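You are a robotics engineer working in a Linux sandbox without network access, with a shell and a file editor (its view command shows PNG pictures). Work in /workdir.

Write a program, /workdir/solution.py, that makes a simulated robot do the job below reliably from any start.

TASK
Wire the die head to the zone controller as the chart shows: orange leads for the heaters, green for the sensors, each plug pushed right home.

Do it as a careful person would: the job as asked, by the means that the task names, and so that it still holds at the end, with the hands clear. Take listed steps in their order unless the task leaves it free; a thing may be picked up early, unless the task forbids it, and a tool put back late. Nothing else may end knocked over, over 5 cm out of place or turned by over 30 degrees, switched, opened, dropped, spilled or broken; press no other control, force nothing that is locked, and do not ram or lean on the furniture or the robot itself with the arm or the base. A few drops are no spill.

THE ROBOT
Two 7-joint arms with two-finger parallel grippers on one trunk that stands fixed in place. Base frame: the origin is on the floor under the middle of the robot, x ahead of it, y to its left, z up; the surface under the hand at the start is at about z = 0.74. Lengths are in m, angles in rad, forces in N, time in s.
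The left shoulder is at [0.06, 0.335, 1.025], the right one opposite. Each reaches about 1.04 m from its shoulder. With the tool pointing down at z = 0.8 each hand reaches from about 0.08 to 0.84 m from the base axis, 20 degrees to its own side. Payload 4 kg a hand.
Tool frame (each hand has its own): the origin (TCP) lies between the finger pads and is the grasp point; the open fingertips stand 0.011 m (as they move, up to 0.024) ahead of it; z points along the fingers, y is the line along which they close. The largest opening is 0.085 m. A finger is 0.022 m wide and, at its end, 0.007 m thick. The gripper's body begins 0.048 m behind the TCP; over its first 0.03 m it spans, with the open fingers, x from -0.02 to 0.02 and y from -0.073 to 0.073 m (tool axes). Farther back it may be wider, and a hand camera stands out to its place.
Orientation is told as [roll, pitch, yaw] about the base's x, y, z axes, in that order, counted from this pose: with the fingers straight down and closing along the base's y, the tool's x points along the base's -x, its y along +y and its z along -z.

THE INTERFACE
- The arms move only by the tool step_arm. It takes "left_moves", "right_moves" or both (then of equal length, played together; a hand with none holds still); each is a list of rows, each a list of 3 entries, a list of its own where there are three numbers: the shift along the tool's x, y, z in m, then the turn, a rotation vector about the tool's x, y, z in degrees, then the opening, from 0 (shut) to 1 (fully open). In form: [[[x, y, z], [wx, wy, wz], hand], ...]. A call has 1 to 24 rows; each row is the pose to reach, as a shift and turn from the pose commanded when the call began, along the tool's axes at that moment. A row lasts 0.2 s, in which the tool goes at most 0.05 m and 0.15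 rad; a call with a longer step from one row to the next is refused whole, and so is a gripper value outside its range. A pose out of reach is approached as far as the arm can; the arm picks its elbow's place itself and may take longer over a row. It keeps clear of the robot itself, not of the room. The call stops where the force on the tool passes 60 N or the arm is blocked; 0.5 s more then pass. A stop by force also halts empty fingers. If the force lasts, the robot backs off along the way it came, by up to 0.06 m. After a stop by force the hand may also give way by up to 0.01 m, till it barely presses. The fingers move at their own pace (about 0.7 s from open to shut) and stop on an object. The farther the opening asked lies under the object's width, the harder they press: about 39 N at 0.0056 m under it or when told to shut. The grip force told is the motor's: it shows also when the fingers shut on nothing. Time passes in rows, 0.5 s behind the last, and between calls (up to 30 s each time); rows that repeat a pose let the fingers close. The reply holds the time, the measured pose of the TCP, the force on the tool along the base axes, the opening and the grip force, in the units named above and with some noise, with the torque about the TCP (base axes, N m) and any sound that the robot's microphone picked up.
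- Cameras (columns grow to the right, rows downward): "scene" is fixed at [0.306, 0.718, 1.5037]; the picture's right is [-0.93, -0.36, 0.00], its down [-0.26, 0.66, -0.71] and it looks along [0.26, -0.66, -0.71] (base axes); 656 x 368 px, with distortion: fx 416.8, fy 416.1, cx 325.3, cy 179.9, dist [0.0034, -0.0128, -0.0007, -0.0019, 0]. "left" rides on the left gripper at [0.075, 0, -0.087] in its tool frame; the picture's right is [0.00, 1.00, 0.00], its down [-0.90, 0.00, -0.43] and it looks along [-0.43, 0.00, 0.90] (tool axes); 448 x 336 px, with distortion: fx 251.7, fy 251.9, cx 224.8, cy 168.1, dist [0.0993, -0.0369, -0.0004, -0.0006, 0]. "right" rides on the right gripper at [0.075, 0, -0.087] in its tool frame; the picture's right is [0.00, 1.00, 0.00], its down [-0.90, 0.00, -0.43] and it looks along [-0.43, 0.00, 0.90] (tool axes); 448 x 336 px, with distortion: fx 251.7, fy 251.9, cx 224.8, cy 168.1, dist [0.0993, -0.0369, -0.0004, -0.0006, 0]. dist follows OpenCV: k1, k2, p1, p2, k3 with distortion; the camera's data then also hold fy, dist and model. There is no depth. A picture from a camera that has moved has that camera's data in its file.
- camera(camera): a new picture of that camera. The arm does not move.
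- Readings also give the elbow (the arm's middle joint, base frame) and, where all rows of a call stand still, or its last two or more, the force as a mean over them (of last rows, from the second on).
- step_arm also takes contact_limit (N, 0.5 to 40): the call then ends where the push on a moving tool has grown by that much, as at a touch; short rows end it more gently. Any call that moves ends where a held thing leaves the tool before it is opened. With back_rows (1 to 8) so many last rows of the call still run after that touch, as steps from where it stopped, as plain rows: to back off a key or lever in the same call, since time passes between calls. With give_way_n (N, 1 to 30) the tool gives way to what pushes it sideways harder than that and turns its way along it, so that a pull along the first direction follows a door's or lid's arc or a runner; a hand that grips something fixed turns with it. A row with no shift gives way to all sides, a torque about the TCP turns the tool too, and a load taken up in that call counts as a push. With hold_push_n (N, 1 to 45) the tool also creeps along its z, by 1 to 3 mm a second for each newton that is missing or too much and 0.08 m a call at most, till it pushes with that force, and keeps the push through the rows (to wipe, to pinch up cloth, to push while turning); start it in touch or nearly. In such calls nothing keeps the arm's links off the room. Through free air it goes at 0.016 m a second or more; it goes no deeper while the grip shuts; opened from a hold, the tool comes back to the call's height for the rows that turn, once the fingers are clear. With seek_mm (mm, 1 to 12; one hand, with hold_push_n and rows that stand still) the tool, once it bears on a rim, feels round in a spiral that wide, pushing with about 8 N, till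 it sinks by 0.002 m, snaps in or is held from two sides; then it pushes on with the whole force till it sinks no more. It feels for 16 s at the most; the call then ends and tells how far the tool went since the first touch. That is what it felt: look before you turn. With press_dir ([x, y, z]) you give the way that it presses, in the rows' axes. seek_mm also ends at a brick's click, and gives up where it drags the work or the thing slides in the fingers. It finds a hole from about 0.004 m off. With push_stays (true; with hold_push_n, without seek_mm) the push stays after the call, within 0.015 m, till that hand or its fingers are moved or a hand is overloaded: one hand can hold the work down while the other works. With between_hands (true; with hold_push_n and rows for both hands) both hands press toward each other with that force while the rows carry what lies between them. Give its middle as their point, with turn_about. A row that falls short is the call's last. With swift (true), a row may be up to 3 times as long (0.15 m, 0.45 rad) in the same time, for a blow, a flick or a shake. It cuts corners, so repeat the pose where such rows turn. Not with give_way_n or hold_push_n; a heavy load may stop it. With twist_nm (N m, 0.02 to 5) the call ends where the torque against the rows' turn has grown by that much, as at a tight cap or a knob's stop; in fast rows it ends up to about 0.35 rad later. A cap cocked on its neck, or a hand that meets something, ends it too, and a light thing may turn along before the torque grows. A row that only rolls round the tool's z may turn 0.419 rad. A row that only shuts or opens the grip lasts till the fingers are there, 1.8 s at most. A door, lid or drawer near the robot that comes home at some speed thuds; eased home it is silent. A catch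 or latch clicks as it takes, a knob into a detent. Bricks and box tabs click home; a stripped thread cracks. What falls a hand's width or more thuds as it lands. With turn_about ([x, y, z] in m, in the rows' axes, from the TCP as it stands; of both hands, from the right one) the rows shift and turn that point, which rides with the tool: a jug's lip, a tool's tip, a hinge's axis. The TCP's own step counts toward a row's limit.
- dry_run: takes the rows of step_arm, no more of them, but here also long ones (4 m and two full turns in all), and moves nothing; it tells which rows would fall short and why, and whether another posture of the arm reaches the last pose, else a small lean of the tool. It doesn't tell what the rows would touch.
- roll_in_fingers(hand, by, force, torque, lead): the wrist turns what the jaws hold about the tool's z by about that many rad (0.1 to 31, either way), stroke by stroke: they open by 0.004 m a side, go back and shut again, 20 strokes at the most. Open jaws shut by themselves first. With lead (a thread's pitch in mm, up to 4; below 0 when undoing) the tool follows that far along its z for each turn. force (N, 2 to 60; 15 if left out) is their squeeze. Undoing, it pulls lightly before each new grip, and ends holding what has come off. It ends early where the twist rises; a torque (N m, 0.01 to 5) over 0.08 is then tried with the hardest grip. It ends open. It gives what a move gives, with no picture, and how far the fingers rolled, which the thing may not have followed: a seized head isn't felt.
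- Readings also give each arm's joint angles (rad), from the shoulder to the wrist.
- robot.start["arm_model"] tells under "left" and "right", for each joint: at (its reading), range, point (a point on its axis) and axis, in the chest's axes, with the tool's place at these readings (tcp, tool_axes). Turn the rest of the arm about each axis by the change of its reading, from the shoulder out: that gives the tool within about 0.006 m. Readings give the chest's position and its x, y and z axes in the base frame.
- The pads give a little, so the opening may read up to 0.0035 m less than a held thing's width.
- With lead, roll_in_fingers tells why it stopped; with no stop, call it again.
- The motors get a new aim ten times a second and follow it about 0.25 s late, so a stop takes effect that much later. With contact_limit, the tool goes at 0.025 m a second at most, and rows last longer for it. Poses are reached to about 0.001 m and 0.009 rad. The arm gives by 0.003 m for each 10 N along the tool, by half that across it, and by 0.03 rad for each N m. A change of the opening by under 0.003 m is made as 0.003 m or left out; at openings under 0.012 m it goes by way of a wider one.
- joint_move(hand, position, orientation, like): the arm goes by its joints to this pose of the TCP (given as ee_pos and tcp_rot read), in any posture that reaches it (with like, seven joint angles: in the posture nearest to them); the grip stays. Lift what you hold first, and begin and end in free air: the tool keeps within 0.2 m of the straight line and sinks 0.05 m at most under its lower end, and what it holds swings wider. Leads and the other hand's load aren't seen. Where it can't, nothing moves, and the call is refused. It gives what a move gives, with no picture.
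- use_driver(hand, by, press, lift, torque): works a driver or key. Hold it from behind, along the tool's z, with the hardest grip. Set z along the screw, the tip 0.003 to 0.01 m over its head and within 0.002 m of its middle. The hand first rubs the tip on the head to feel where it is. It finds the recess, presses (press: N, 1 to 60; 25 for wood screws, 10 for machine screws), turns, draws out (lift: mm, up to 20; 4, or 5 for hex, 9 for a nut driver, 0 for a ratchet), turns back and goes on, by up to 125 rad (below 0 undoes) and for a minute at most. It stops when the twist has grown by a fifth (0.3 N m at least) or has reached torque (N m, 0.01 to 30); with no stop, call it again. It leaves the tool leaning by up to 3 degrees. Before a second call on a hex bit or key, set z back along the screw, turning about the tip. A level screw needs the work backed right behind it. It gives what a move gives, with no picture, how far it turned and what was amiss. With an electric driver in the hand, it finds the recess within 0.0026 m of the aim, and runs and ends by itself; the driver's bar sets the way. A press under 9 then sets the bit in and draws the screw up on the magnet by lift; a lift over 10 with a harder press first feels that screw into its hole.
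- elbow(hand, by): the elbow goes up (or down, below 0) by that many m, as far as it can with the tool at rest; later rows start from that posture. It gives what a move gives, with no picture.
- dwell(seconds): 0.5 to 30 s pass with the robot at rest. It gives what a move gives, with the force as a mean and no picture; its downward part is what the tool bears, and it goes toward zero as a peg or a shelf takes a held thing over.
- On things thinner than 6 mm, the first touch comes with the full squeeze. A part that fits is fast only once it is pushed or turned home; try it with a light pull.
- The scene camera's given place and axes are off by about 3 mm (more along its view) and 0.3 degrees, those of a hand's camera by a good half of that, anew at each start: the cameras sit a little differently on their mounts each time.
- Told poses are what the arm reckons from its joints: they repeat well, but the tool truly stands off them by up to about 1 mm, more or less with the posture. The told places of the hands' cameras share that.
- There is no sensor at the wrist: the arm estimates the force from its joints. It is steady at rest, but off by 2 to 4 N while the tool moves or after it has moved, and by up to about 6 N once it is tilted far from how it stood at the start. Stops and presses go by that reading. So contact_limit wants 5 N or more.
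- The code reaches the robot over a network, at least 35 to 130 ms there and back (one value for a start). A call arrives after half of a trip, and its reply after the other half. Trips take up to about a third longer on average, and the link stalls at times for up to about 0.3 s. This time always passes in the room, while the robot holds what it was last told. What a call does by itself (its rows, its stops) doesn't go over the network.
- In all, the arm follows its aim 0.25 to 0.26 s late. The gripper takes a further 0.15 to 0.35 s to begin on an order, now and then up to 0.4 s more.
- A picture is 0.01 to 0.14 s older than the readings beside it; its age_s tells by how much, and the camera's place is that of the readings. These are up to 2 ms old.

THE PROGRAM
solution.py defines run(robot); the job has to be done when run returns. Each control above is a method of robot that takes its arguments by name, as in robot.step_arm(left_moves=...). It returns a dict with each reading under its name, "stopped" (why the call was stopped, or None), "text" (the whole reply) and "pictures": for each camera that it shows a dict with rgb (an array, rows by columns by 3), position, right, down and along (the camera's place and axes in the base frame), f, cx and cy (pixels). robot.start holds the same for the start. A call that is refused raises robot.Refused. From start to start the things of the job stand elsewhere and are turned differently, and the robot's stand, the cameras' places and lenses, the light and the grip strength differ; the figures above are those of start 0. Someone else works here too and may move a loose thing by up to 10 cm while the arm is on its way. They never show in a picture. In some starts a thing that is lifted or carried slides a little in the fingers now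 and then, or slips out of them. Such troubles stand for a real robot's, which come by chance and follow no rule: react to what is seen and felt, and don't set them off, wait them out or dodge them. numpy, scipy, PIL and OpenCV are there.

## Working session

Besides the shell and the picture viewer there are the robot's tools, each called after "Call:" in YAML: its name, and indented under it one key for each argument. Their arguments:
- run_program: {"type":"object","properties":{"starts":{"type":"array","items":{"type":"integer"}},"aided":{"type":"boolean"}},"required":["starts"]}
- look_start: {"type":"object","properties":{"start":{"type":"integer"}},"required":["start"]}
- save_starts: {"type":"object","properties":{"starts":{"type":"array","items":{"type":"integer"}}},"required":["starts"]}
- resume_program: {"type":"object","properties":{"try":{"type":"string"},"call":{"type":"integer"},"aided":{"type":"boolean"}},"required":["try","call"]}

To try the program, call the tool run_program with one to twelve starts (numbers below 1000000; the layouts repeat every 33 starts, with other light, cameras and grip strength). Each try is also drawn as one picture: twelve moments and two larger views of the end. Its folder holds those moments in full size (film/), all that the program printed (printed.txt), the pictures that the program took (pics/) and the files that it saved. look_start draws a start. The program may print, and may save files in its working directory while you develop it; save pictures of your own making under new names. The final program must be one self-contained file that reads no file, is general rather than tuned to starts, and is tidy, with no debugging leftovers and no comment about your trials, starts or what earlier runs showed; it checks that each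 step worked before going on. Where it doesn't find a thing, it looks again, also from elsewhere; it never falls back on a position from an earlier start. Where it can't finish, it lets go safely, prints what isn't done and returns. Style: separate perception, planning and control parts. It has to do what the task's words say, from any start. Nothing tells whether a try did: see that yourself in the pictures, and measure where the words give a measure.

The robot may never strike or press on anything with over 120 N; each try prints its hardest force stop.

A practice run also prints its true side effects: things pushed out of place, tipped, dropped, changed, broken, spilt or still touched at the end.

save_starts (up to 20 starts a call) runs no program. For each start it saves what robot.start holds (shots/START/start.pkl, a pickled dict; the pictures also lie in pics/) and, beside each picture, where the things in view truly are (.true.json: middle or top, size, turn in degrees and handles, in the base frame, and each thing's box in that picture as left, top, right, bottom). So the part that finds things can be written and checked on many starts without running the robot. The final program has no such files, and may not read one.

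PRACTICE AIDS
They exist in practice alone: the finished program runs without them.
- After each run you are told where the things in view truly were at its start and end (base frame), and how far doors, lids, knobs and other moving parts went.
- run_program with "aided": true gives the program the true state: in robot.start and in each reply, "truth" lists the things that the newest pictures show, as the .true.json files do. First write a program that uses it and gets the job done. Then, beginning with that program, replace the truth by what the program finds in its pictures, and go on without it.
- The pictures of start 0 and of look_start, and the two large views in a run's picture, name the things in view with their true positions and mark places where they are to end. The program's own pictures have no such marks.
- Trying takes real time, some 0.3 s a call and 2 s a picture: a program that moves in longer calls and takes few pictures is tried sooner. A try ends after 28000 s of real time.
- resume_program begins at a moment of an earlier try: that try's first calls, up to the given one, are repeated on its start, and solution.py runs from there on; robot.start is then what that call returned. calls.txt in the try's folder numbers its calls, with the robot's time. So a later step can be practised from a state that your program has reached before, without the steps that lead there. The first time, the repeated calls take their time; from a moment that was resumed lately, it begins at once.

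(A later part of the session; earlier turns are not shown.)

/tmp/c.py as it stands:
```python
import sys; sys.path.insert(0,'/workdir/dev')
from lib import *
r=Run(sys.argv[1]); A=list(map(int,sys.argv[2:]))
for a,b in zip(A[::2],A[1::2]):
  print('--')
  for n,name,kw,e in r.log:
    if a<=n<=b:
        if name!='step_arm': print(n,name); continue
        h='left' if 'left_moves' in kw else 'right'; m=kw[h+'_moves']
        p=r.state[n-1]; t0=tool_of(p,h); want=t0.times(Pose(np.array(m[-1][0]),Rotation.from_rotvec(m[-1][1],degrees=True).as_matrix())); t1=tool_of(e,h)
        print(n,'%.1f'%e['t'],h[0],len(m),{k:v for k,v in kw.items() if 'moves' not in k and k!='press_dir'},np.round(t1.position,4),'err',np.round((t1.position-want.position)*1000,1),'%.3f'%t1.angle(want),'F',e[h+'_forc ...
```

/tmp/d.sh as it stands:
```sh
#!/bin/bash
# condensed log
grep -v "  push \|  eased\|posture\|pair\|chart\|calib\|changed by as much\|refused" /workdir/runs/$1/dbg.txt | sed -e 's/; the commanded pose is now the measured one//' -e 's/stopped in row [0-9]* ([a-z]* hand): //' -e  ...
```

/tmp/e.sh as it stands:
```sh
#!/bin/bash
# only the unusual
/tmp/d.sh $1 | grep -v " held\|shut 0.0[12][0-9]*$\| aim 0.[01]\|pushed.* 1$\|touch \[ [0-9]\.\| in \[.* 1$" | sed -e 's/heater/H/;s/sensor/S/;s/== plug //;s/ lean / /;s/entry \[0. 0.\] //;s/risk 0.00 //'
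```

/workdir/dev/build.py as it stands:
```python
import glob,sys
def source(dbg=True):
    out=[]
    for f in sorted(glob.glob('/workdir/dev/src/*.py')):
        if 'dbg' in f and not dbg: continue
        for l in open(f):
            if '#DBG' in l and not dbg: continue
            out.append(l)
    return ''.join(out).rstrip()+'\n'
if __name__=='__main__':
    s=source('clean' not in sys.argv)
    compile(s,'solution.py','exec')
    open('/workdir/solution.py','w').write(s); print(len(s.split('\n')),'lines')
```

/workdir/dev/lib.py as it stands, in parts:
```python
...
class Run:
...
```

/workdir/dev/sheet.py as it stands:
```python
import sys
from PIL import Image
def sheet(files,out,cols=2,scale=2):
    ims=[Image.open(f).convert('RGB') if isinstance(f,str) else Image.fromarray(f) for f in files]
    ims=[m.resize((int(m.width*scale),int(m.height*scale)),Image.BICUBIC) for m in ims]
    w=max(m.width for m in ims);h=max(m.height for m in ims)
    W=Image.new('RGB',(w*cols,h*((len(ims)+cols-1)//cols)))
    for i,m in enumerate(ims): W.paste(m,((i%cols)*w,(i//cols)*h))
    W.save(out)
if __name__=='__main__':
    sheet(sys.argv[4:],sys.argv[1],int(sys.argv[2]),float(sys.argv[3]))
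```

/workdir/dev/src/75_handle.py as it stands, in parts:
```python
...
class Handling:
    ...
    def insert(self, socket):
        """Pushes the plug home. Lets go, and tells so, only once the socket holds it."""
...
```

```bash
cd /workdir; /tmp/e.sh 024_start168 | grep -v "contact" | cut -c1-120 | tail -32; grep "inspect" runs/024_start168/dbg.txt | cut -c1-110
```

```text
#974 inspect [[1.4, 0.4, 7.6, 6.8, 0.8, 4.9], [0.8, 0.9, 0.3, 0.3, 0.2, 0.6]]
#978 THUMB H socket 2 of the die head 6.8 [ 0.3 0.5 -0.2] 0.0109
#983 WIGGLE 21.0 [ 3.5 -0.6 -2.3] [-20. -1. 2.]
#986 WIGGLE 27.0 [ 4.4 -0.8 -3.3] [-25. -1. 1.]
#990 pushed [ 4.1 -0.9 -3.9] [-34. -1. 2.] 0
#1000 THUMB S socket 2 of the die head 6.0 [-0. -0.2 0.2] 0.0109
#1006 WIGGLE 21.0 [ 3.8 -0.2 -4.6] [-20. -1. 0.]
#1008 WIGGLE 27.0 [ 4. -0.4 -5.8] [-26. -1. 1.]
#1011 pushed [ 4.2 -0.2 -6.8] [-33. -1. 2.] 0
#1021 THUMB S socket 3 of the die head 4.1 [ 0. -0.1 0.2] 0.0109
#1026 WIGGLE 21.0 [ 3.5 -0.6 -1.6] [-20. -0. 2.]
#1030 WIGGLE 27.0 [ 8.1 -1.1 0.1] [-26. -0. 4.]
#1034 pushed [ 8.3 -0.9 0.7] [-33. -0. 3.] 0
#1053 inspect [[-0.0, 0.3, 1.5, -0.3, 0.8, -0.4], [0.7, 1.0, -0.1, -0.6, 0.1, -1.0]]
#1057 THUMB H socket 2 of the controller 1.3 [-0.7 0.3 -0.1] 0.0112
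#1062 pushed [ 4.5 -0.9 -1.6] [-21. 2. 2.] 0
#1069 inspect [[1.6, 0.5, 7.8, 7.6, 0.9, 0.2], [0.7, 0.8, 0.4, 0.8, 0.3, 0.1]]
#1073 THUMB H socket 2 of the die head 7.0 [-0.1 0.9 0.7] 0.0112
#1077 WIGGLE 21.0 [ 4. -0.2 -0.9] [-19. -1. 2.]
#1081 WIGGLE 27.0 [ 6. -0.5 -0.6] [-25. -1. 2.]
#1095 THUMB S socket 2 of the die head 6.8 [ 0. -0.1 -0.5] 0.0112
#1102 WIGGLE 21.0 [ 3.9 0. -2.5] [-21. -0. 1.]
#1104 WIGGLE 27.0 [ 4.4 -0.2 -3. ] [-25. -1. 2.]
#1107 pushed [ 4.7 -0.5 -3.6] [-32. -1. 2.] 0
#1126 inspect [[0.3, 0.9, 0.9, 0.2, 1.2, -0.1], [0.7, 1.1, -0.0, -0.2, 0.7, -0.2]]
#1126 inspect [[1.8, 0.7, 1.2, 7.5, 1.4, 0.5], [0.5, 0.4, 0.1, 0.0, -0.0, -0.4]]
#1130 THUMB S socket 2 of the die head 6.7 [ 0.2 -0.2 -0.1] 0.0112
#1136 WIGGLE 21.0 [ 4.2 0.3 -4.5] [-22. -1. 0.]
#1138 WIGGLE 27.0 [ 4.4 0.4 -5.4] [-25. -1. 1.]
#1141 pushed [ 4.9 0.1 -6.3] [-33. -2. 1.] 0
#1160 inspect [[0.0, 0.5, 0.6, -0.1, 0.9, -0.2], [0.8, 1.2, -0.0, -0.2, 0.5, -0.2]]
#1160 inspect [[1.8, 0.7, 0.8, 7.6, 1.3, 0.5], [0.3, 0.4, 0.0, 0.2, -0.0, -0.4]]
[1211 #830] inspect [[0.0, 0.5, 1.6, 0.2, 3.5, 3.3], [0.3, 0.5, -0.3, -0.9, -0.7, -0.8]]
[1261 #862] inspect [[2.8, 0.3, 6.7, 6.5, 3.7, 5.3], [0.5, 0.8, 1.8, 0.6, -0.1, -0.1]]
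[1436 #974] inspect [[0.3, 1.2, 1.9, 0.4, 1.4, 0.0], [0.7, 1.0, 0.1, -0.4, 0.7, -0.2]]
[1436 #974] inspect [[1.4, 0.4, 7.6, 6.8, 0.8, 4.9], [0.8, 0.9, 0.3, 0.3, 0.2, 0.6]]
[1561 #1053] inspect [[-0.0, 0.3, 1.5, -0.3, 0.8, -0.4], [0.7, 1.0, -0.1, -0.6, 0.1, -1.0]]
[1585 #1069] inspect [[1.6, 0.5, 7.8, 7.6, 0.9, 0.2], [0.7, 0.8, 0.4, 0.8, 0.3, 0.1]]
[1672 #1126] inspect [[0.3, 0.9, 0.9, 0.2, 1.2, -0.1], [0.7, 1.1, -0.0, -0.2, 0.7, -0.2]]
[1672 #1126] inspect [[1.8, 0.7, 1.2, 7.5, 1.4, 0.5], [0.5, 0.4, 0.1, 0.0, -0.0, -0.4]]
[1722 #1160] inspect [[0.0, 0.5, 0.6, -0.1, 0.9, -0.2], [0.8, 1.2, -0.0, -0.2, 0.5, -0.2]]
[1722 #1160] inspect [[1.8, 0.7, 0.8, 7.6, 1.3, 0.5], [0.3, 0.4, 0.0, 0.2, -0.0, -0.4]]
```

```bash
cd /workdir; python3 /tmp/c.py 024_start168 999 1012 1020 1035 | cut -c1-110; cat > /tmp/th.py <<'E'
import glob,re
for d in sorted(glob.glob('/workdir/runs/02[0134]*/dbg.txt')):
    L=open(d).read().split('\n'); 
    for i,l in enumerate(L):
        if 'THUMB' in l and float(re.search(r'(?:head|controller) ([\d.]+)',l).group(1))>3:
            seq=[]; snap=0
            for m in L[i+1:i+8]:
                if 'WIGGLE' in m or 'pushed' in m: seq.append(re.search(r'\] (?:WIGGLE [\d.]+|pushed) \[([^\]]*)\]',m).group(1).split())
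                if 'snap' in m and '~' in m: snap=1
                if 'pushed' in m or '==' in m or 'THUMB' in m or 'inspect' in m: break
            print(d.split('/')[-2][1:].replace('start',''),l.split('THUMB ')[1][0],re.search(r'(?:head|controller) ([\d.]+)',l).group(1),'SNAP' if snap else 'no',' '.join('%s/%s'%(s[0],s[2]) for s in seq))
E
python3 /tmp/th.py | awk '{k=$4; c[k]++; if (k=="no" || c[k]<8) print} END{for(k in c) print k,c[k]}'
```

```text
--
999 1479.8 r 1 {} [ 0.6082 -0.2326  0.8288] err [-0.3 -0.2  0.2] 0.000 F [-1.7, 1.6, 1.9] w 0.0112   
1000 1481.5 r 6 {'contact_limit': 9.0} [ 0.6118 -0.2329  0.809 ] err [-0.  -0.2  0.2] 0.003 F [-1.7, 1.2, 1.2]
1001 1482.3 r 1 {} [ 0.6146 -0.2331  0.8088] err [-0.7 -0.1 -0. ] 0.001 F [-3.2, 0.9, 0.7] w 0.0109   
1002 1483.0 r 1 {} [ 0.6149 -0.2332  0.8078] err [-3.2  0.1 -0.7] 0.007 F [-8.5, 0.4, 1.5] w 0.0109   
1003 1483.8 r 1 {} [ 0.6154 -0.2329  0.8058] err [-2.9  0.6 -1.9] 0.011 F [-16.0, 0.6, 1.8] w 0.0109   
1004 1484.6 r 1 {} [ 0.6155 -0.2328  0.8053] err [-2.4  0.3 -0.4] 0.009 F [-17.2, 0.8, 1.2] w 0.0109   
1005 1485.3 r 1 {} [ 0.6155 -0.233   0.8047] err [-2.   0.1 -0.4] 0.002 F [-20.6, 0.1, 1.6] w 0.0109   
1006 1486.1 r 1 {} [ 0.6156 -0.2331  0.8044] err [-0.8  0.3 -0.2] 0.001 F [-21.7, 0.8, 2.3] w 0.0109   
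1007 1491.3 r 23 {} [ 0.6158 -0.2333  0.8036] err [ 0.2 -0.2 -0.8] 0.007 F [-21.2, 1.1, 0.9] w 0.0109   
1008 1492.1 r 1 {} [ 0.6158 -0.2333  0.8032] err [-2.9  0.1 -0.1] 0.006 F [-27.4, 0.7, 2.7] w 0.0109   
1009 1497.3 r 23 {} [ 0.6159 -0.2331  0.8026] err [ 0.1  0.2 -0.6] 0.005 F [-25.3, 1.7, 1.7] w 0.0109   
1010 1498.0 r 1 {} [ 0.616  -0.2331  0.8025] err [-3.3  0.1 -0. ] 0.009 F [-31.8, 1.0, 4.1] w 0.0109   
1011 1498.8 r 1 {} [ 0.616  -0.2331  0.8022] err [-1.4  0.2 -0.8] 0.005 F [-35.0, 1.0, 4.0] w 0.0109   
1012 1500.6 r 6 {} [ 0.6152 -0.2331  0.8014] err [18.7 -1.6  4.7] 0.050 F [-3.3, 1.1, 2.6] w 0.0112   [-0.202,
--
1020 1516.0 r 1 {} [ 0.6092 -0.3246  0.8283] err [0.  0.  0.1] 0.000 F [-0.3, 0.5, 0.9] w 0.0112   
1021 1517.5 r 5 {'contact_limit': 9.0} [ 0.6133 -0.3248  0.809 ] err [ 0.  -0.1  0.2] 0.002 F [-0.9, 1.9, 1.8]
1022 1518.3 r 1 {} [ 0.6162 -0.3251  0.8089] err [-0.6 -0.6 -0.3] 0.005 F [-2.7, 0.8, 2.1] w 0.0112   
1023 1519.0 r 1 {} [ 0.6165 -0.325   0.8088] err [-3.1  0.1 -0.4] 0.009 F [-9.3, 0.3, 1.8] w 0.0112   
1024 1519.8 r 1 {} [ 0.6169 -0.3254  0.8078] err [-3.  -0.3 -1.2] 0.005 F [-14.2, 0.2, 2.9] w 0.0112   
1025 1520.6 r 1 {} [ 0.6171 -0.3255  0.8075] err [-2.6 -0.  -0.8] 0.006 F [-17.3, -0.1, 1.8] w 0.0112   
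1026 1521.4 r 1 {} [ 0.6168 -0.3254  0.8074] err [-1.8  0.3 -0.3] 0.007 F [-20.1, 0.0, 2.9] w 0.0112   
1027 1526.5 r 23 {} [ 0.621  -0.3258  0.8087] err [ 4.2 -0.4  1.3] 0.014 F [-13.7, 0.1, 3.2] w 0.0112   
1028 1527.3 r 1 {} [ 0.6215 -0.3258  0.809 ] err [-3.1  0.2 -0.3] 0.012 F [-19.7, -0.3, 5.0] w 0.0112   
1029 1528.0 r 1 {} [ 0.6214 -0.3258  0.8089] err [-2.9  0.2 -1.1] 0.006 F [-24.4, -0.3, 4.5] w 0.0112   
1030 1529.0 r 1 {} [ 0.6214 -0.3259  0.8091] err [-1.1  0.1 -0.7] 0.005 F [-26.5, 0.1, 4.4] w 0.0112   
1031 1534.1 r 23 {} [ 0.6215 -0.3259  0.8092] err [0.1 0.  0.1] 0.000 F [-26.0, 0.4, 4.4] w 0.0112   
1032 1535.0 r 1 {} [ 0.6216 -0.3256  0.8097] err [-3.2  0.3 -0.4] 0.008 F [-30.4, 0.5, 3.7] w 0.0112   
1033 1535.7 r 1 {} [ 0.6216 -0.3256  0.8096] err [-1.4  0.  -0.8] 0.002 F [-32.2, -0.3, 4.2] w 0.0112   
1034 1536.5 r 1 {} [ 0.6216 -0.3257  0.8097] err [-0.8  0.1 -0.7] 0.004 F [-33.2, 0.3, 3.8] w 0.0112   
1035 1538.0 r 5 {} [ 0.6212 -0.3257  0.81  ] err [18.9 -0.1  5.4] 0.048 F [-2.7, 0.0, 1.6] w 0.0112   [-0.401,
20_41 s 5.3 SNAP 3.6/-0.9 8.3/0.7
20_48 s 5.0 SNAP 8.9/-0.1
20_51 s 8.0 SNAP 5.6/-1.2 12./1.5
20_51 s 7.3 SNAP 5.7/-1.6 7.9/-0.8 12.3/0.8
20_69 h 5.0 SNAP 4.1/-2.8 8.7/-1.
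21_74 s 3.8 no 5.8/0.2 5.8/0. 6.1/0.7
21_79 s 5.0 SNAP 1.2/-1.5 6.1/-0.7
21_82 s 6.5 no 3.6/-2.5 3.8/-3.3 4.2/-2.8
21_82 s 7.5 SNAP 5./-0.6 10.1/1.1
23_29 h 5.0 no 3.2/-1.8 3.8/-2.7 4.1/-2.8
24_107 s 6.2 no 4.9/-1.6 5.6/-2.4 5.9/-2.3
24_135 h 5.4 no 4.8/-3.2 9./0.5 9.6/2.2
24_135 s 3.2 no 6.5/-0.7 6.5/-0.7 6.6/-0.3
24_143 s 6.1 no 5./-3.3 5.6/-5. 5.7/-6.3
24_143 h 3.6 no 7.1/0.3 7./0.8 7.3/0.9
24_143 s 6.6 no 4.7/-3.1 10.4/-0.1 10.3/0.3
24_168 h 5.9 no 3.1/-2.7 3.2/-3.9 3.4/-4.2
24_168 s 5.7 no 3.6/-3.9 4./-5. 4.1/-6.4
24_168 s 4.5 no 4.8/-3.9 5.2/-4.8 5.8/-5.1
24_168 h 6.8 no 3.5/-2.3 4.4/-3.3 4.1/-3.9
24_168 s 6.0 no 3.8/-4.6 4./-5.8 4.2/-6.8
24_168 s 4.1 no 3.5/-1.6 8.1/0.1 8.3/0.7
24_168 s 6.8 no 3.9/-2.5 4.4/-3. 4.7/-3.6
24_168 s 6.7 no 4.2/-4.5 4.4/-5.4 4.9/-6.3
24_176 h 5.9 no 3.2/-1.9 3.7/-2.1 3.7/-2.4
24_53 s 5.0 no 1.5/-3.3 7.2/0.5 7.3/0.7
24_53 s 5.5 no 2.1/-2.5 7.8/0.2 7.8/0.3
24_53 h 3.5 no 5.2/-1.7 5.7/-1.3 5.6/-0.6
no 21
SNAP 18
```

```bash
cd /workdir; cat > /tmp/hp.py <<'E'
import sys,glob,re; sys.path.insert(0,'/workdir/dev')
from lib import *
import collections
G=collections.defaultdict(list)
for d in sorted(glob.glob('/workdir/runs/02[013]*/dbg.txt')):
    R=Run(d.split('/')[-2]); L=[l for l in open(d).read().split('\n') if '~' not in l]; kind=None
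    for i,l in enumerate(L):
        if '== plug' in l: kind='H' if 'heater' in l else 'S'; hand='left' if ' left ' in l else 'right'; lean=re.search(r'lean (\d+)',l).group(1)
        if '] touch' in l and 'pushed' in L[i+1]:
            n0=int(re.search(r'#(\d+)',l).group(1)); n1=int(re.search(r'#(\d+)',L[i+1]).group(1)); snap=int(L[i+1].split()[-1])>0
            P=np.array([R.state[n][hand+'_ee_pos'] for n in range(n0,n1+1)]); F=np.array([R.state[n][hand+'_force'] for n in range(n0-1,n1+1)])
            t=np.array(re.search(r'touch \[([^\]]*)\]',l).group(1).split(),float)
            if t[0]<11: G[kind,lean,snap].append(((P[:,2].min()-P[0,2])*1000,(P[-1,2]-P[0,2])*1000,(P[-1,0]-P[0,0])*1000,t[0],t[2],F[-1,2]-F[0,2]))
for k in sorted(G): print(k,len(G[k]),'lowest,endz,dx,short,zoff,Fz',np.mean(G[k],0).round(1),np.std(G[k],0).round(1))
E
python3 /tmp/hp.py
```

```text
('H', '12', False) 5 lowest,endz,dx,short,zoff,Fz [-0.2 -0.   4.1  7.9  0.2  2.7] [0.1 0.1 2.6 2.  0.8 1. ]
('H', '12', True) 181 lowest,endz,dx,short,zoff,Fz [-0.2 -0.   7.1  7.2 -0.3  2.3] [0.2 0.2 1.2 1.3 0.3 0.8]
('H', '22', False) 3 lowest,endz,dx,short,zoff,Fz [-0.7 -0.7  3.6  4.5  0.4  2.9] [0.6 0.6 0.5 2.6 0.2 0.4]
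('H', '22', True) 14 lowest,endz,dx,short,zoff,Fz [-0.3 -0.3  7.9  7.6 -0.1  2. ] [0.2 0.3 1.5 1.7 0.2 0.6]
('H', '33', False) 2 lowest,endz,dx,short,zoff,Fz [-1.5 -1.5  2.3  6.2 -0.4  1.8] [0.2 0.2 0.6 0.3 0.2 0.1]
('H', '33', True) 7 lowest,endz,dx,short,zoff,Fz [-0.4 -0.3  7.8  6.9 -0.3  2.4] [0.1 0.2 1.3 1.2 0.4 1. ]
('S', '12', False) 3 lowest,endz,dx,short,zoff,Fz [-0.2  0.1  3.1  9.1 -0.7  3.1] [0.1 0.1 2.1 1.3 0.3 0.1]
('S', '12', True) 147 lowest,endz,dx,short,zoff,Fz [-0.2  0.   7.5  8.1 -0.3  2.4] [0.2 0.2 1.3 1.4 0.2 0.8]
('S', '22', False) 1 lowest,endz,dx,short,zoff,Fz [-0.1  0.1  2.4 10.1 -1.8  0.4] [0. 0. 0. 0. 0. 0.]
('S', '22', True) 17 lowest,endz,dx,short,zoff,Fz [-0.2  0.   7.9  7.5 -0.3  1.9] [0.2 0.3 1.9 1.5 0.3 0.9]
('S', '33', True) 4 lowest,endz,dx,short,zoff,Fz [-0.2  0.   9.6  8.6 -0.5  3.1] [0.  0.1 2.2 2.  0.2 0.8]
```

```bash
cd /workdir; for s in 139 108 114 209; do echo "--- $s"; /tmp/e.sh 024_start$s | grep "cost\|FAILED\|pop\|EMPTY\|thud\|CLING" | awk '{ if ($2=="FAILED") printf " F"; else if ($2=="~") printf " <%s%s>",$5,$6; else if ($2=="EMPTY") printf " EMPTY"; else if ($2=="CLING") printf " CLING"; else printf "\n%s",$0}' | sed -e 's/ cost [-0-9.]*//;s/entry/e/;s/left/l/;s/right/r/;s/\(\.[0-9][0-9]\)[0-9]/\1/g' | cut -c1-100; echo; done
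```

```text
--- 139

#30 2 H [-0.13 -0.19 ] 10 -> [-0.22 -0.24 ] l 12
#57 0 H [-0.11 0.03] -6 -> 10 r 12
#98 11 S [-0.10 0.15] 45 -> [-0.11 0.03 ] l 0 PIN risk 0.30
#126 4 H [-0.10 0.12] 36 -> 4 l 12
#165 9 S [-0.10 -0.12] 8 -> 7 r 12
#205 10 S [-0.11 -0.03] 4 -> 3 l 12
#244 2 H [-0.21 -0.23] -6 -> 6 l 12
#282 3 H [-0.11 -0.27] -31 -> 2 l 12
#322 8 S [-0.10 0.24] 52 -> 1 l 12 e [20. 0.] risk 0.10 <pop> EMPTY
#364 8 S [-0.02 0.23] 29 -> [-0.20 0.23] l 3 e [ 0. 25.] CORD risk 0.23
#390 11 S [-0.09 0.03] -100 -> [-0.18 0.12] l 12 e [-30. -25.] risk 0.30 F
#412 8 S [-0.11 0.21] -7 -> 1 l 12 e [-15. 0.] risk 0.07
#453 11 S [-0.09 0.02] -101 -> 9 l 12 risk 1.00 F
#525 11 S [-0.10 0.02] -87 -> [-0.11 0.18] l 3 e [ 0. 25.] CORD risk 0.23 <pop> EMPTY
#551 10 S [-0.10 0.01] -83 -> 3 l 12 risk 2.00 F
#574 11 S [-0.08 0.21] 55 -> [-0.28 0.11] r 22 e [-30. 25.] CORD risk 0.92 F
#601 11 S [-0.08 0.21] 55 -> [-0.29 0.16] r 22 e [ 0. 45.] CORD risk 0.32 F
#628 11 S [-0.08 0.21] 55 -> [-0.32 0.25] r 22 e [-30. 25.] CORD risk 0.30 F
#655 11 S [-0.08 0.21] 55 -> [-0.23 0.07] l 3 e [ 0. 25.] CORD risk 0.23 F
#683 11 S [-0.08 0.21] 48 -> [-0.31 0.15] r 22 e [-30. 25.] CORD risk 0.30 F
#710 11 S [-0.08 0.21] 48 -> [-0.29 0.21] r 22 e [-30. 25.] CORD risk 0.30 F
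#737 11 S [-0.08 0.21] 48 -> [-0.29 0.19] r 22 e [-60. 25.] CORD risk 0.43 F
#763 11 S [-0.08 0.21] 49 -> [-0.23 0.06] r 22 e [ 0. 25.] CORD risk 0.23 <pop> EMPTY
#789 6 S [-0.06 -0.33] 0 -> 11 r 12
#828 7 S [-0.06 -0.42] 0 -> 5 r 12
#869 10 S [-0.11 0.00] 103 -> 3 l 12 risk 2.00 F
#891 10 S [-0.11 0.00] 104 -> 3 l 12 risk 2.00 F
#913 10 S [-0.10 0.01 ] 105 -> 3 r 33 risk 1.00 F
#943 8 S [-0.08 0.20] 44 -> 1 l 22 e [-60. 45.] risk 1.41
#983 11 S [-0.04 0.17] 22 -> [-0.26 0.04] r 3 e [ 0. 25.] CORD risk 0.23 F
#1010 11 S [-0.05 0.15] 19 -> 9 r 22 e [-30. -25.] risk 0.81
#1052 1 H [0.00 0.38] 20 -> [-0.11 0.33] l 3 CORD
#1076 1 H [-0.05 0.35] 23 -> 0 l 12
#1115 5 H [-0.02 0.46] 20 -> 8 l 12
#1156 10 S [-0.08 -0.02 ] 90 -> [-0.08 0.03 ] l 0 e [ 0. 25.] PIN risk 5.65 F
#1175 10 S [-0.07 -0.02] 93 -> [-0.10 0.00] l 22 risk 5.76

--- 108

#31 1 H [-0.10 0.11] 2 -> [-0.31 0.10] r 3 CORD
#55 11 S [-0.07 0.16] 7 -> [-0.11 0.06 ] l 12
#82 9 S [-0.17 0.06] 4 -> [-0.27 0.01] l 3 e [ 0. -25.] CORD risk 0.23
#108 9 S [-0.23 0.04] 32 -> 3 l 12 e [ 0. -45.] risk 0.32
#150 10 S [-0.16 -0.02] -18 -> 7 r 12
#190 0 H [-0.10 0.20] 2 -> 2 l 12
#230 2 H [-0.09 -0.17 ] -15 -> [-0.15 -0.15 ] r 12
#257 11 S [-0.10 0.05] -6 -> 9 r 12
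#296 7 S [-0.08 0.23] 46 -> 1 l 12
#352 1 H [-0.21 0.02] -60 -> [-0.27 0.14] l 3 CORD
#376 1 H [-0.24 0.08] -60 -> 6 r 12 <pop> EMPTY
#415 1 H [-0.02 -0.04] -15 -> [-0.13 -0.01] r 3 CORD
#439 1 H [-0.09 -0.02] -20 -> 6 r 12
#479 3 H [-0.11 -0.25] -16 -> 10 r 12 <pop> EMPTY
#520 6 S [-0.04 -0.33] -19 -> 11 r 12
#561 8 S [-0.07 -0.41] -19 -> 5 r 12
#602 2 H [-0.14 -0.11] 32 -> 4 l 12 e [ 0. -25.] risk 0.36 F
#634 3 H [-0.12 -0.20] -38 -> [-0.08 -0.3 ] r 0 e [ 0. -45.] PIN risk 0.62 F
#653 3 H [-0.12 -0.20] -41 -> [-0.31 -0.03] l 3 e [ 0. -25.] CORD risk 0.23
#679 3 H [-0.18 -0.16] -46 -> 10 r 12 e [35. 0.] risk 0.18 <pop> EMPTY
#720 4 H [0.02 0.35] -11 -> 0 l 33 e [ 0. 25.] risk 0.23
#762 5 H [0.03 0.44] -3 -> 8 l 22
#803 2 H [-0.10 -0.12] -17 -> [-0.31 -0.11] l 22 e [-15. 0.] CORD risk 0.07
#829 2 H [-0.21 -0.12] -15 -> 4 l 12
#867 3 H [-0.04 -0.21] -24 -> [-0.20 -0.23] l 22 e [-30. -45.] CORD risk 0.37 F
#888 3 H [-0.01 -0.22] -63 -> [-0.15 -0.02] l 22 e [-30. -25.] CORD risk 1.26 F
#909 3 H [-0.01 -0.22] -68 -> [-0.13 -0.02 ] l 22 e [-80. 0.] CORD risk 0.40 F
#930 3 H [-0.01 -0.23] -78 -> [-0.14 -0.07] r 22 CORD risk 2.35 F
#953 3 H [-0.01 -0.23] -77 -> [-0.14 -0.02] r 3 e [ 0. -25.] CORD risk 0.61 F
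#974 3 H [-0.01 -0.22] -73 -> [-0.13 -0.02] r 3 e [ 0. -25.] CORD risk 0.23 F
#995 3 H [-0.01 -0.22] -67 -> [-0.16 -0.06] r 22 CORD risk 2.00
#1019 3 H [-0.06 -0.17] -52 -> [-0.25 -0.09] r 3 e [ 0. -45.] CORD risk 0.32
#1045 3 H [-0.08 -0.16] -27 -> [-0.23 -0.11] r 3 e [-30. -25.] CORD risk 0.30 <pop> EMPTY
#1071 6 S [-0.06 -0.24] -41 -> [-0.11 -0.25 ] r 12
#1098 6 S [-0.10 -0.25] -44 -> 11 r 12
#1137 3 H [-0.08 -0.15] -14 -> [-0.19 -0.03] r 3 e [-30. 0.] CORD risk 0.15

--- 114

#30 1 H [-0.08 0.10] -4 -> [-0.25 0.12 ] r 12
#57 10 S [-0.16 -0.11 ] -22 -> 7 l 12
#98 11 S [-0.14 -0.02] -12 -> 3 l 12
#138 9 S [-0.10 0.17] 5 -> [-0.22 0.18 ] r 12
#165 1 H [-0.24 0.12] 7 -> 2 r 22
#204 0 H [-0.12 0.02] 20 -> 6 r 12
#244 3 H [-0.05 -0.16] 0 -> 4 r 12
#285 4 H [-0.05 -0.24] -45 -> 10 r 12 <pop>
#325 6 S [-0.12 -0.33] -3 -> 11 r 12 EMPTY
#366 8 S [-0.12 -0.42] -7 -> 5 r 12
#405 4 H [-0.02 -0.23] -33 -> [-0.1 -0.13] r 3 CORD
#429 4 H [-0.07 -0.18] -69 -> 10 r 12
#469 7 S [-0.12 0.25] 6 -> 1 l 12 <pop> EMPTY
#509 9 S [-0.18 0.15] -4 -> [-0.3 0.16] r 3 e [-15. 0.] CORD risk 0.07
#535 9 S [-0.25 0.14] -25 -> 9 r 12
#574 5 H [-0.11 0.27] 88 -> 0 l 12 <pop> EMPTY
#614 7 S [-0.02 0.25] 41 -> [-0.11 0.03] l 3 e [ 0. 25.] CORD risk 1.60 F
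#635 7 S [-0.02 0.25] 41 -> [-0.19 0.11 ] l 3 e [ 0. 25.] CORD risk 1.60
#661 5 H [-0.08 0.21] 35 -> [-0.08 0.36 ] l 0 PIN risk 0.47
#688 7 S [-0.06 0.25] 56 -> 1 l 12
#728 2 H [-0.16 0.33] 66 -> [-0.08 0.42 ] l 0 PIN risk 0.30
#755 5 H [-0.10 0.36] 71 -> [-0.10 0.20] l 3 e [ 0. 25.] CORD risk 0.23
#781 5 H [-0.07 0.29] 61 -> 0 l 12 <pop> EMPTY
#820 2 H [-0.11 0.39] 65 -> 0 l 12
#858 5 H [-0.02 0.29] 34 -> [-0.10 0.07] l 22 e [-30. -25.] CORD risk 1.88 F
#887 5 H [-0.03 0.27] 29 -> [-0.09 0.05] l 3 e [-15. 0.] CORD risk 0.07 F
#908 5 H [-0.03 0.27] 29 -> [-0.10 0.05] l 3 e [ 0. -25.] CORD risk 0.23 F
#936 5 H [-0.03 0.27] 29 -> [-0.11 -0.00] r 22 e [ 0. -25.] CORD risk 0.47 F
#963 5 H [-0.04 0.26] 33 -> [-0.09 0.01 ] r 22 e [ 0. -25.] CORD risk 1.08 <pop> EMPTY
#989 7 S [-0.09 0.14] 37 -> [-0.18 0.08] l 3 CORD risk 2.00 F
#1018 7 S [-0.09 0.14] 39 -> [-0.17 -0.00] l 3 e [ 0. -25.] CORD risk 1.60
#1044 5 H [-0.15 0.13] 71 -> [-0.20 0.29] l 12 PIN risk 0.30
#1072 5 H [-0.21 0.26] 76 -> 8 r 12
#1111 7 S [-0.10 0.03] 97 -> [-0.15 0.20] r 12 risk 2.00 F
#1124 7 S [-0.10 0.04 ] 122 -> [-0.13 -0.04] r 3 CORD risk 2.00
#1148 7 S [-0.12 -0.01] 123 -> 1 l 12 risk 2.00 F

--- 209

#30 11 S [-0.07 -0.02] 10 -> [-0.25 -0.06 ] l 12
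#57 8 S [-0.10 0.17] 21 -> [-0.22 0.18 ] r 12
#86 2 H [-0.05 0.23] -10 -> 6 l 12
#125 1 H [-0.04 0.31] 26 -> 2 l 12 <pop> EMPTY
#164 1 H [-0.02 0.18] 22 -> 2 l 22 e [ 0. 25.] risk 0.23
#204 10 S [-0.05 -0.10] 12 -> [-0.25 -0.15 ] l 12
#231 4 H [-0.11 0.02] 8 -> 8 r 12 e [ 0. 45.] risk 0.32 <pop> EMPTY
#272 4 H [-0.03 -0.12] -59 -> [-0.17 0.06] l 3 CORD F
#298 6 S [-0.13 0.25] 28 -> [-0.08 0.3 ] l 0 PIN risk 0.30
#325 3 H [-0.11 0.12] -32 -> 0 l 12 e [20. 0.] risk 0.10
#367 4 H [-0.05 -0.11 ] -53 -> [-0.25 0.01] r 3 e [-60. -45.] CORD risk 0.71
#393 4 H [-0.25 -0.01] -22 -> [-0.31 0.06] r 3 CORD
#429 4 H [-0.29 0.03 ] -56 -> 8 r 12 F
#449 4 H [-0.21 0.13] -140 -> [-0.09 0.24] l 3 CORD <pop> EMPTY
#487 4 H [-0.07 0.12 ] -59 -> 8 l 12 F
#516 4 H [-0.07 0.12 ] -59 -> 8 l 12 F
#547 4 H [-0.07 0.12 ] -59 -> 8 l 33 e [20. 0.] risk 0.10 F
#576 6 S [-0.11 0.29] 32 -> [-0.25 0.13] r 3 CORD
#612 10 S [-0.25 -0.15] 5 -> 9 l 22
#667 11 S [-0.24 -0.04 ] 53 -> 1 l 12
#719 0 H [-0.09 -0.23] 27 -> 10 r 12
#769 5 H [-0.13 -0.15 ] 16 -> 4 l 12
#821 4 H [-0.07 0.12 ] -59 -> 8 l 22 e [20. 0.] risk 0.10 F
#850 9 S [-0.03 -0.35] -53 -> [-0.08 -0.3 ] r 0 PIN risk 0.30
#889 7 S [-0.10 -0.38 ] -61 -> [-0.08 -0.42 ] r 0 PIN risk 0.30
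#928 9 S [-0.07 -0.33] -69 -> 5 r 22 e [20. 0.] risk 0.10
#980 7 S [-0.12 -0.37] -79 -> 11 r 12 e [20. 0.] risk 0.10
#1033 1 H [-0.03 0.30] 34 -> [-0.17 0.13 ] l 3 e [ 0. -25.] CORD risk 1.64 F
#1054 4 H [-0.09 0.26] -161 -> [-0.24 0.32] r 25 risk 0.08 F
#1075 4 H [-0.09 0.26] -164 -> [-0.25 0.33] l 12 e [ 0. -25.] risk 0.23 F
#1097 4 H [-0.09 0.26] -160 -> [-0.24 0.32] r 25 F
#1118 4 H [-0.09 0.26] -161 -> [-0.03 0.38] l 3 e [ 0. 25.] CORD risk 0.23 F
#1140 4 H [-0.09 0.26] -159 -> [-0.14 0.39 ] l 8 e [ 0. -25.] risk 0.23 F
#1162 8 S [-0.07 0.24] 22 -> [-0.18 0.18] l 3 CORD risk 2.00
#1198 8 S [-0.12 0.21] 23 -> 7 r 12 risk 0.43
#1260 6 S [-0.16 0.28] 45 -> 3 r 22 e [ 0. 25.] risk 0.23
```

```bash
cd /workdir; ls dev dev/src; wc -l dev/src/*; cat dev/src/70_arms.py
```

```text
dev:
base0.py
build.py
cam0.py
kin0.py
lib.py
sheet.py
src
src_009
src_010
src_011
src_012
src_015
src_015b
src_019
src_020
src_021
src_023
src_024

dev/src:
00_head.py
01_dbg.py
10_view.py
20_panels.py
25_chart.py
30_plugs.py
40_cords.py
50_bench.py
60_plan.py
70_arms.py
75_handle.py
80_job.py
   212 dev/src/00_head.py
    43 dev/src/01_dbg.py
    81 dev/src/10_view.py
   122 dev/src/20_panels.py
    68 dev/src/25_chart.py
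   295 dev/src/30_plugs.py
    72 dev/src/40_cords.py
   164 dev/src/50_bench.py
   461 dev/src/60_plan.py
   151 dev/src/70_arms.py
   258 dev/src/75_handle.py
   170 dev/src/80_job.py
  2097 total
# ----------------------------------------------------------------------------------------------------------------------
# Control: the arms
# ----------------------------------------------------------------------------------------------------------------------

class Arms:
    """Moves the hands along tool poses, keeps the latest readings, counts the snaps heard and takes pictures."""

    MOST_ROWS = 24
    TURN_PER_ROW = 0.13
    PLAIN_POSTURE = [-0.5, 0.4, -0.9, 1.6, 0.4, 1.3, 2.6]
    # With the wrist bent this way, the last joint has room to turn the tool far to either side.
    WORK_POSTURE = [-0.5, 0.4, -0.9, 1.6, 0.4 - np.pi, -1.3, 2.6 - np.pi]

    def __init__(self, robot):
        self.robot, self.reading = robot, robot.start
        self.asked_opening = dict.fromkeys(HANDS, FULL_OPENING)
        self.mount_errors = dict.fromkeys(HANDS, np.zeros(6))
        self.side_errors = {hand: [] for hand in HANDS}
        self.snaps = 0

    def tool(self, hand):
        axes = Rotation.from_euler("xyz", self.reading[hand + "_tcp_rot"]).as_matrix() @ TOOL_DOWN
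        return Pose(np.array(self.reading[hand + "_ee_pos"]), axes)

    def opening(self, hand):
        return self.reading[hand + "_width"]

    def force(self, hand):
        return np.array(self.reading[hand + "_force"])

    def look(self, hand):
        picture = self.robot.camera(camera=hand)["pictures"][hand]
        return View(picture, hand, self.tool(hand), self.opening(hand), self.mount_errors[hand])

    def rows(self, hand, path):
        start = self.tool(hand)
        return [[start.to_local(pose.position).tolist(),
                 Rotation.from_matrix(start.axes.T @ pose.axes).as_rotvec(degrees=True).tolist(),
                 self.asked_opening[hand] / FULL_OPENING] for pose in path]

    def step(self, paths, **options):
        """Plays one pose a row, for each hand that has a path. Tells whether nothing stopped the arms."""
        moves = {hand + "_moves": self.rows(hand, path) for hand, path in paths.items()}
        self.reading = self.robot.step_arm(**moves, **options)
        self.snaps += any(sound in str(self.reading.get("heard")) for sound in ("snap", "click"))
        if "out of reach" in self.reading["text"]: debug("  ~", [l[:5] + l[54:] for l in self.reading["text"].split("\n") if "out of reach" in l])  #DBG
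        return not self.reading["stopped"]

    def move(self, stops, pace=0.045, **options):
        """Takes each hand through its stops on straight lines, at `pace` a row. Tells whether they got there."""
        paths = {}
        for hand, poses in stops.items():
            paths[hand] = []
            for start, end in zip([self.tool(hand), *poses], poses):
                count = int(max(start.distance(end) / pace, start.angle(end) / self.TURN_PER_ROW)) + 1
                paths[hand] += [start.toward(end, row / count) for row in range(1, count + 1)]
        length = max(map(len, paths.values())) + 1
        paths = {hand: path + [path[-1]] * (length - len(path)) for hand, path in paths.items()}
        for first in range(0, length, self.MOST_ROWS):
            part = {hand: path[first:first + self.MOST_ROWS] for hand, path in paths.items()}
            if not self.step(part, **options) or not all(self.settles_at(hand, part[hand][-1]) for hand in part):
                return False
        return True

    def feel(self, hand, stops, limit=9.0, pace=0.005):
        """Moves slowly and stops at a touch. Tells whether the hand got through all its stops."""
        return all(self.move({hand: [stop]}, pace, contact_limit=limit)
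                   for stop in stops if self.tool(hand).distance(stop) > 0.001)

    def seek(self, hand, direction, spiral):
        """Presses lightly along a direction and feels round for a hole."""
        tool = self.tool(hand)
        self.step({hand: [tool] * 8}, hold_push_n=12.0, seek_mm=spiral, press_dir=(direction @ tool.axes).tolist())

    def push(self, hand, direction, axes, idle, farthest, forces):
        """Pushes along a direction with these forces in turn, wiggling in between, until something snaps; eases off.

        The arm yields under the load, so each step turns the tool back to `axes` and gives way to side forces.
        `idle` is the force that is read in free air.
        """
        start = aim = self.tool(hand)
        snaps, fingertips = self.snaps, np.array([0.0, 0.0, 0.02])
        for wanted in forces:
            for _ in range(10):
                tool, load = self.tool(hand), self.force(hand) - idle
                missing, is_far = wanted + load @ direction, (tool.position - start.position) @ direction > farthest
                debug("   push", ((tool.position - start.position) * 1000).round(1), load.round(0), round(tool.angle(Pose(tool.position, axes)), 3), self.opening(hand), self.snaps - snaps) if VERBOSE else None  #DBG
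                if missing < 2.0 or is_far:
                    break
                shift = min(0.0035, missing / 2500) * direction + (load - (load @ direction) * direction) / 4000
                goal = Pose(tool.to_base(fingertips) + shift - axes @ fingertips, axes)
                aim = aim.times(tool.inverse()).times(goal)
                if not self.step({hand: [goal]}):
                    return
            if self.snaps > snaps or is_far or wanted == forces[-1]:
                break
            debug("WIGGLE", wanted, ((tool.position - start.position) * 1000).round(1), load.round(0))  #DBG
            if not self.wiggle(hand, direction):
                return
        tool = self.tool(hand)
        debug("pushed", ((tool.position - start.position) * 1000).round(1), (self.force(hand) - idle).round(0), self.snaps - snaps)  #DBG
        self.move({hand: [tool.times(aim.inverse()).times(tool)]}, 0.005)
        debug("   eased", ((self.tool(hand).position - start.position) * 1000).round(1), (self.force(hand) - idle).round(0)) if VERBOSE else None  #DBG

    def wiggle(self, hand, direction):
        """Spirals a little round a level direction and comes back to the middle, which frees pins that jam."""
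        tool, across = self.tool(hand), np.cross(UP, direction)
        radii = np.r_[np.linspace(0.0005, 0.004, 21), 0.002, 0.0]
        return self.step({hand: [tool.shifted(radius * (np.cos(0.8 * row) * UP + np.sin(0.8 * row) * across))
                                 for row, radius in enumerate(radii)]})

    def is_at(self, hand, pose):
        return self.tool(hand).distance(pose) < 0.004 and self.tool(hand).angle(pose) < 0.02

    def settles_at(self, hand, pose):
        return self.is_at(hand, pose) or self.step({hand: [self.tool(hand)]}) and self.is_at(hand, pose)

    def can_reach(self, hand, stops):
        reply = self.robot.dry_run(**{hand + "_moves": self.rows(hand, stops)})
        if "fall short" in reply["text"]: debug("dry", reply["text"].replace("posture", "pose")[:150])  #DBG
        return "fall short" not in reply["text"]

    def set_opening(self, hand, opening):
        """Opens or shuts the fingers with the tool at rest, and waits until they stand still."""
        self.asked_opening[hand] = opening
        for _ in range(4):
            before = self.opening(hand)
            self.step({hand: [self.tool(hand)]})
            if abs(self.opening(hand) - before) < 0.0006 or abs(self.opening(hand) - opening) < 0.0015:
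                break

    def in_work_posture(self, hand):
        angles = self.reading[hand + "_joint angles"]
        return abs(angles[0]) < 1.7 and angles[4] < 0 and angles[5] < 0

    def take_work_posture(self, hand):
        """Changes the arm's posture in free air, in two goes where it finds no way in one."""
        for postures in ([self.WORK_POSTURE], [self.PLAIN_POSTURE, self.WORK_POSTURE]):
            for place in ([0.42, 0.3, 1.1], [0.38, 0.42, 1.06], [0.46, 0.2, 1.12], [0.5, 0.4, 1.15]):
                for posture in postures:
                    if self.in_work_posture(hand):
                        return
                    try:
                        self.reading = self.robot.joint_move(hand=hand, orientation=[0.0, 0.0, 0.0], like=posture,
                                                             position=[place[0], SIDE[hand] * place[1], place[2]])
                        debug("posture", hand, place, posture[5], self.reading[hand + "_joint angles"])  #DBG
                    except self.robot.Refused as refusal:
                        debug("refused", hand, place, posture[5], refusal, self.reading[hand + "_joint angles"])  #DBG
                        break
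```

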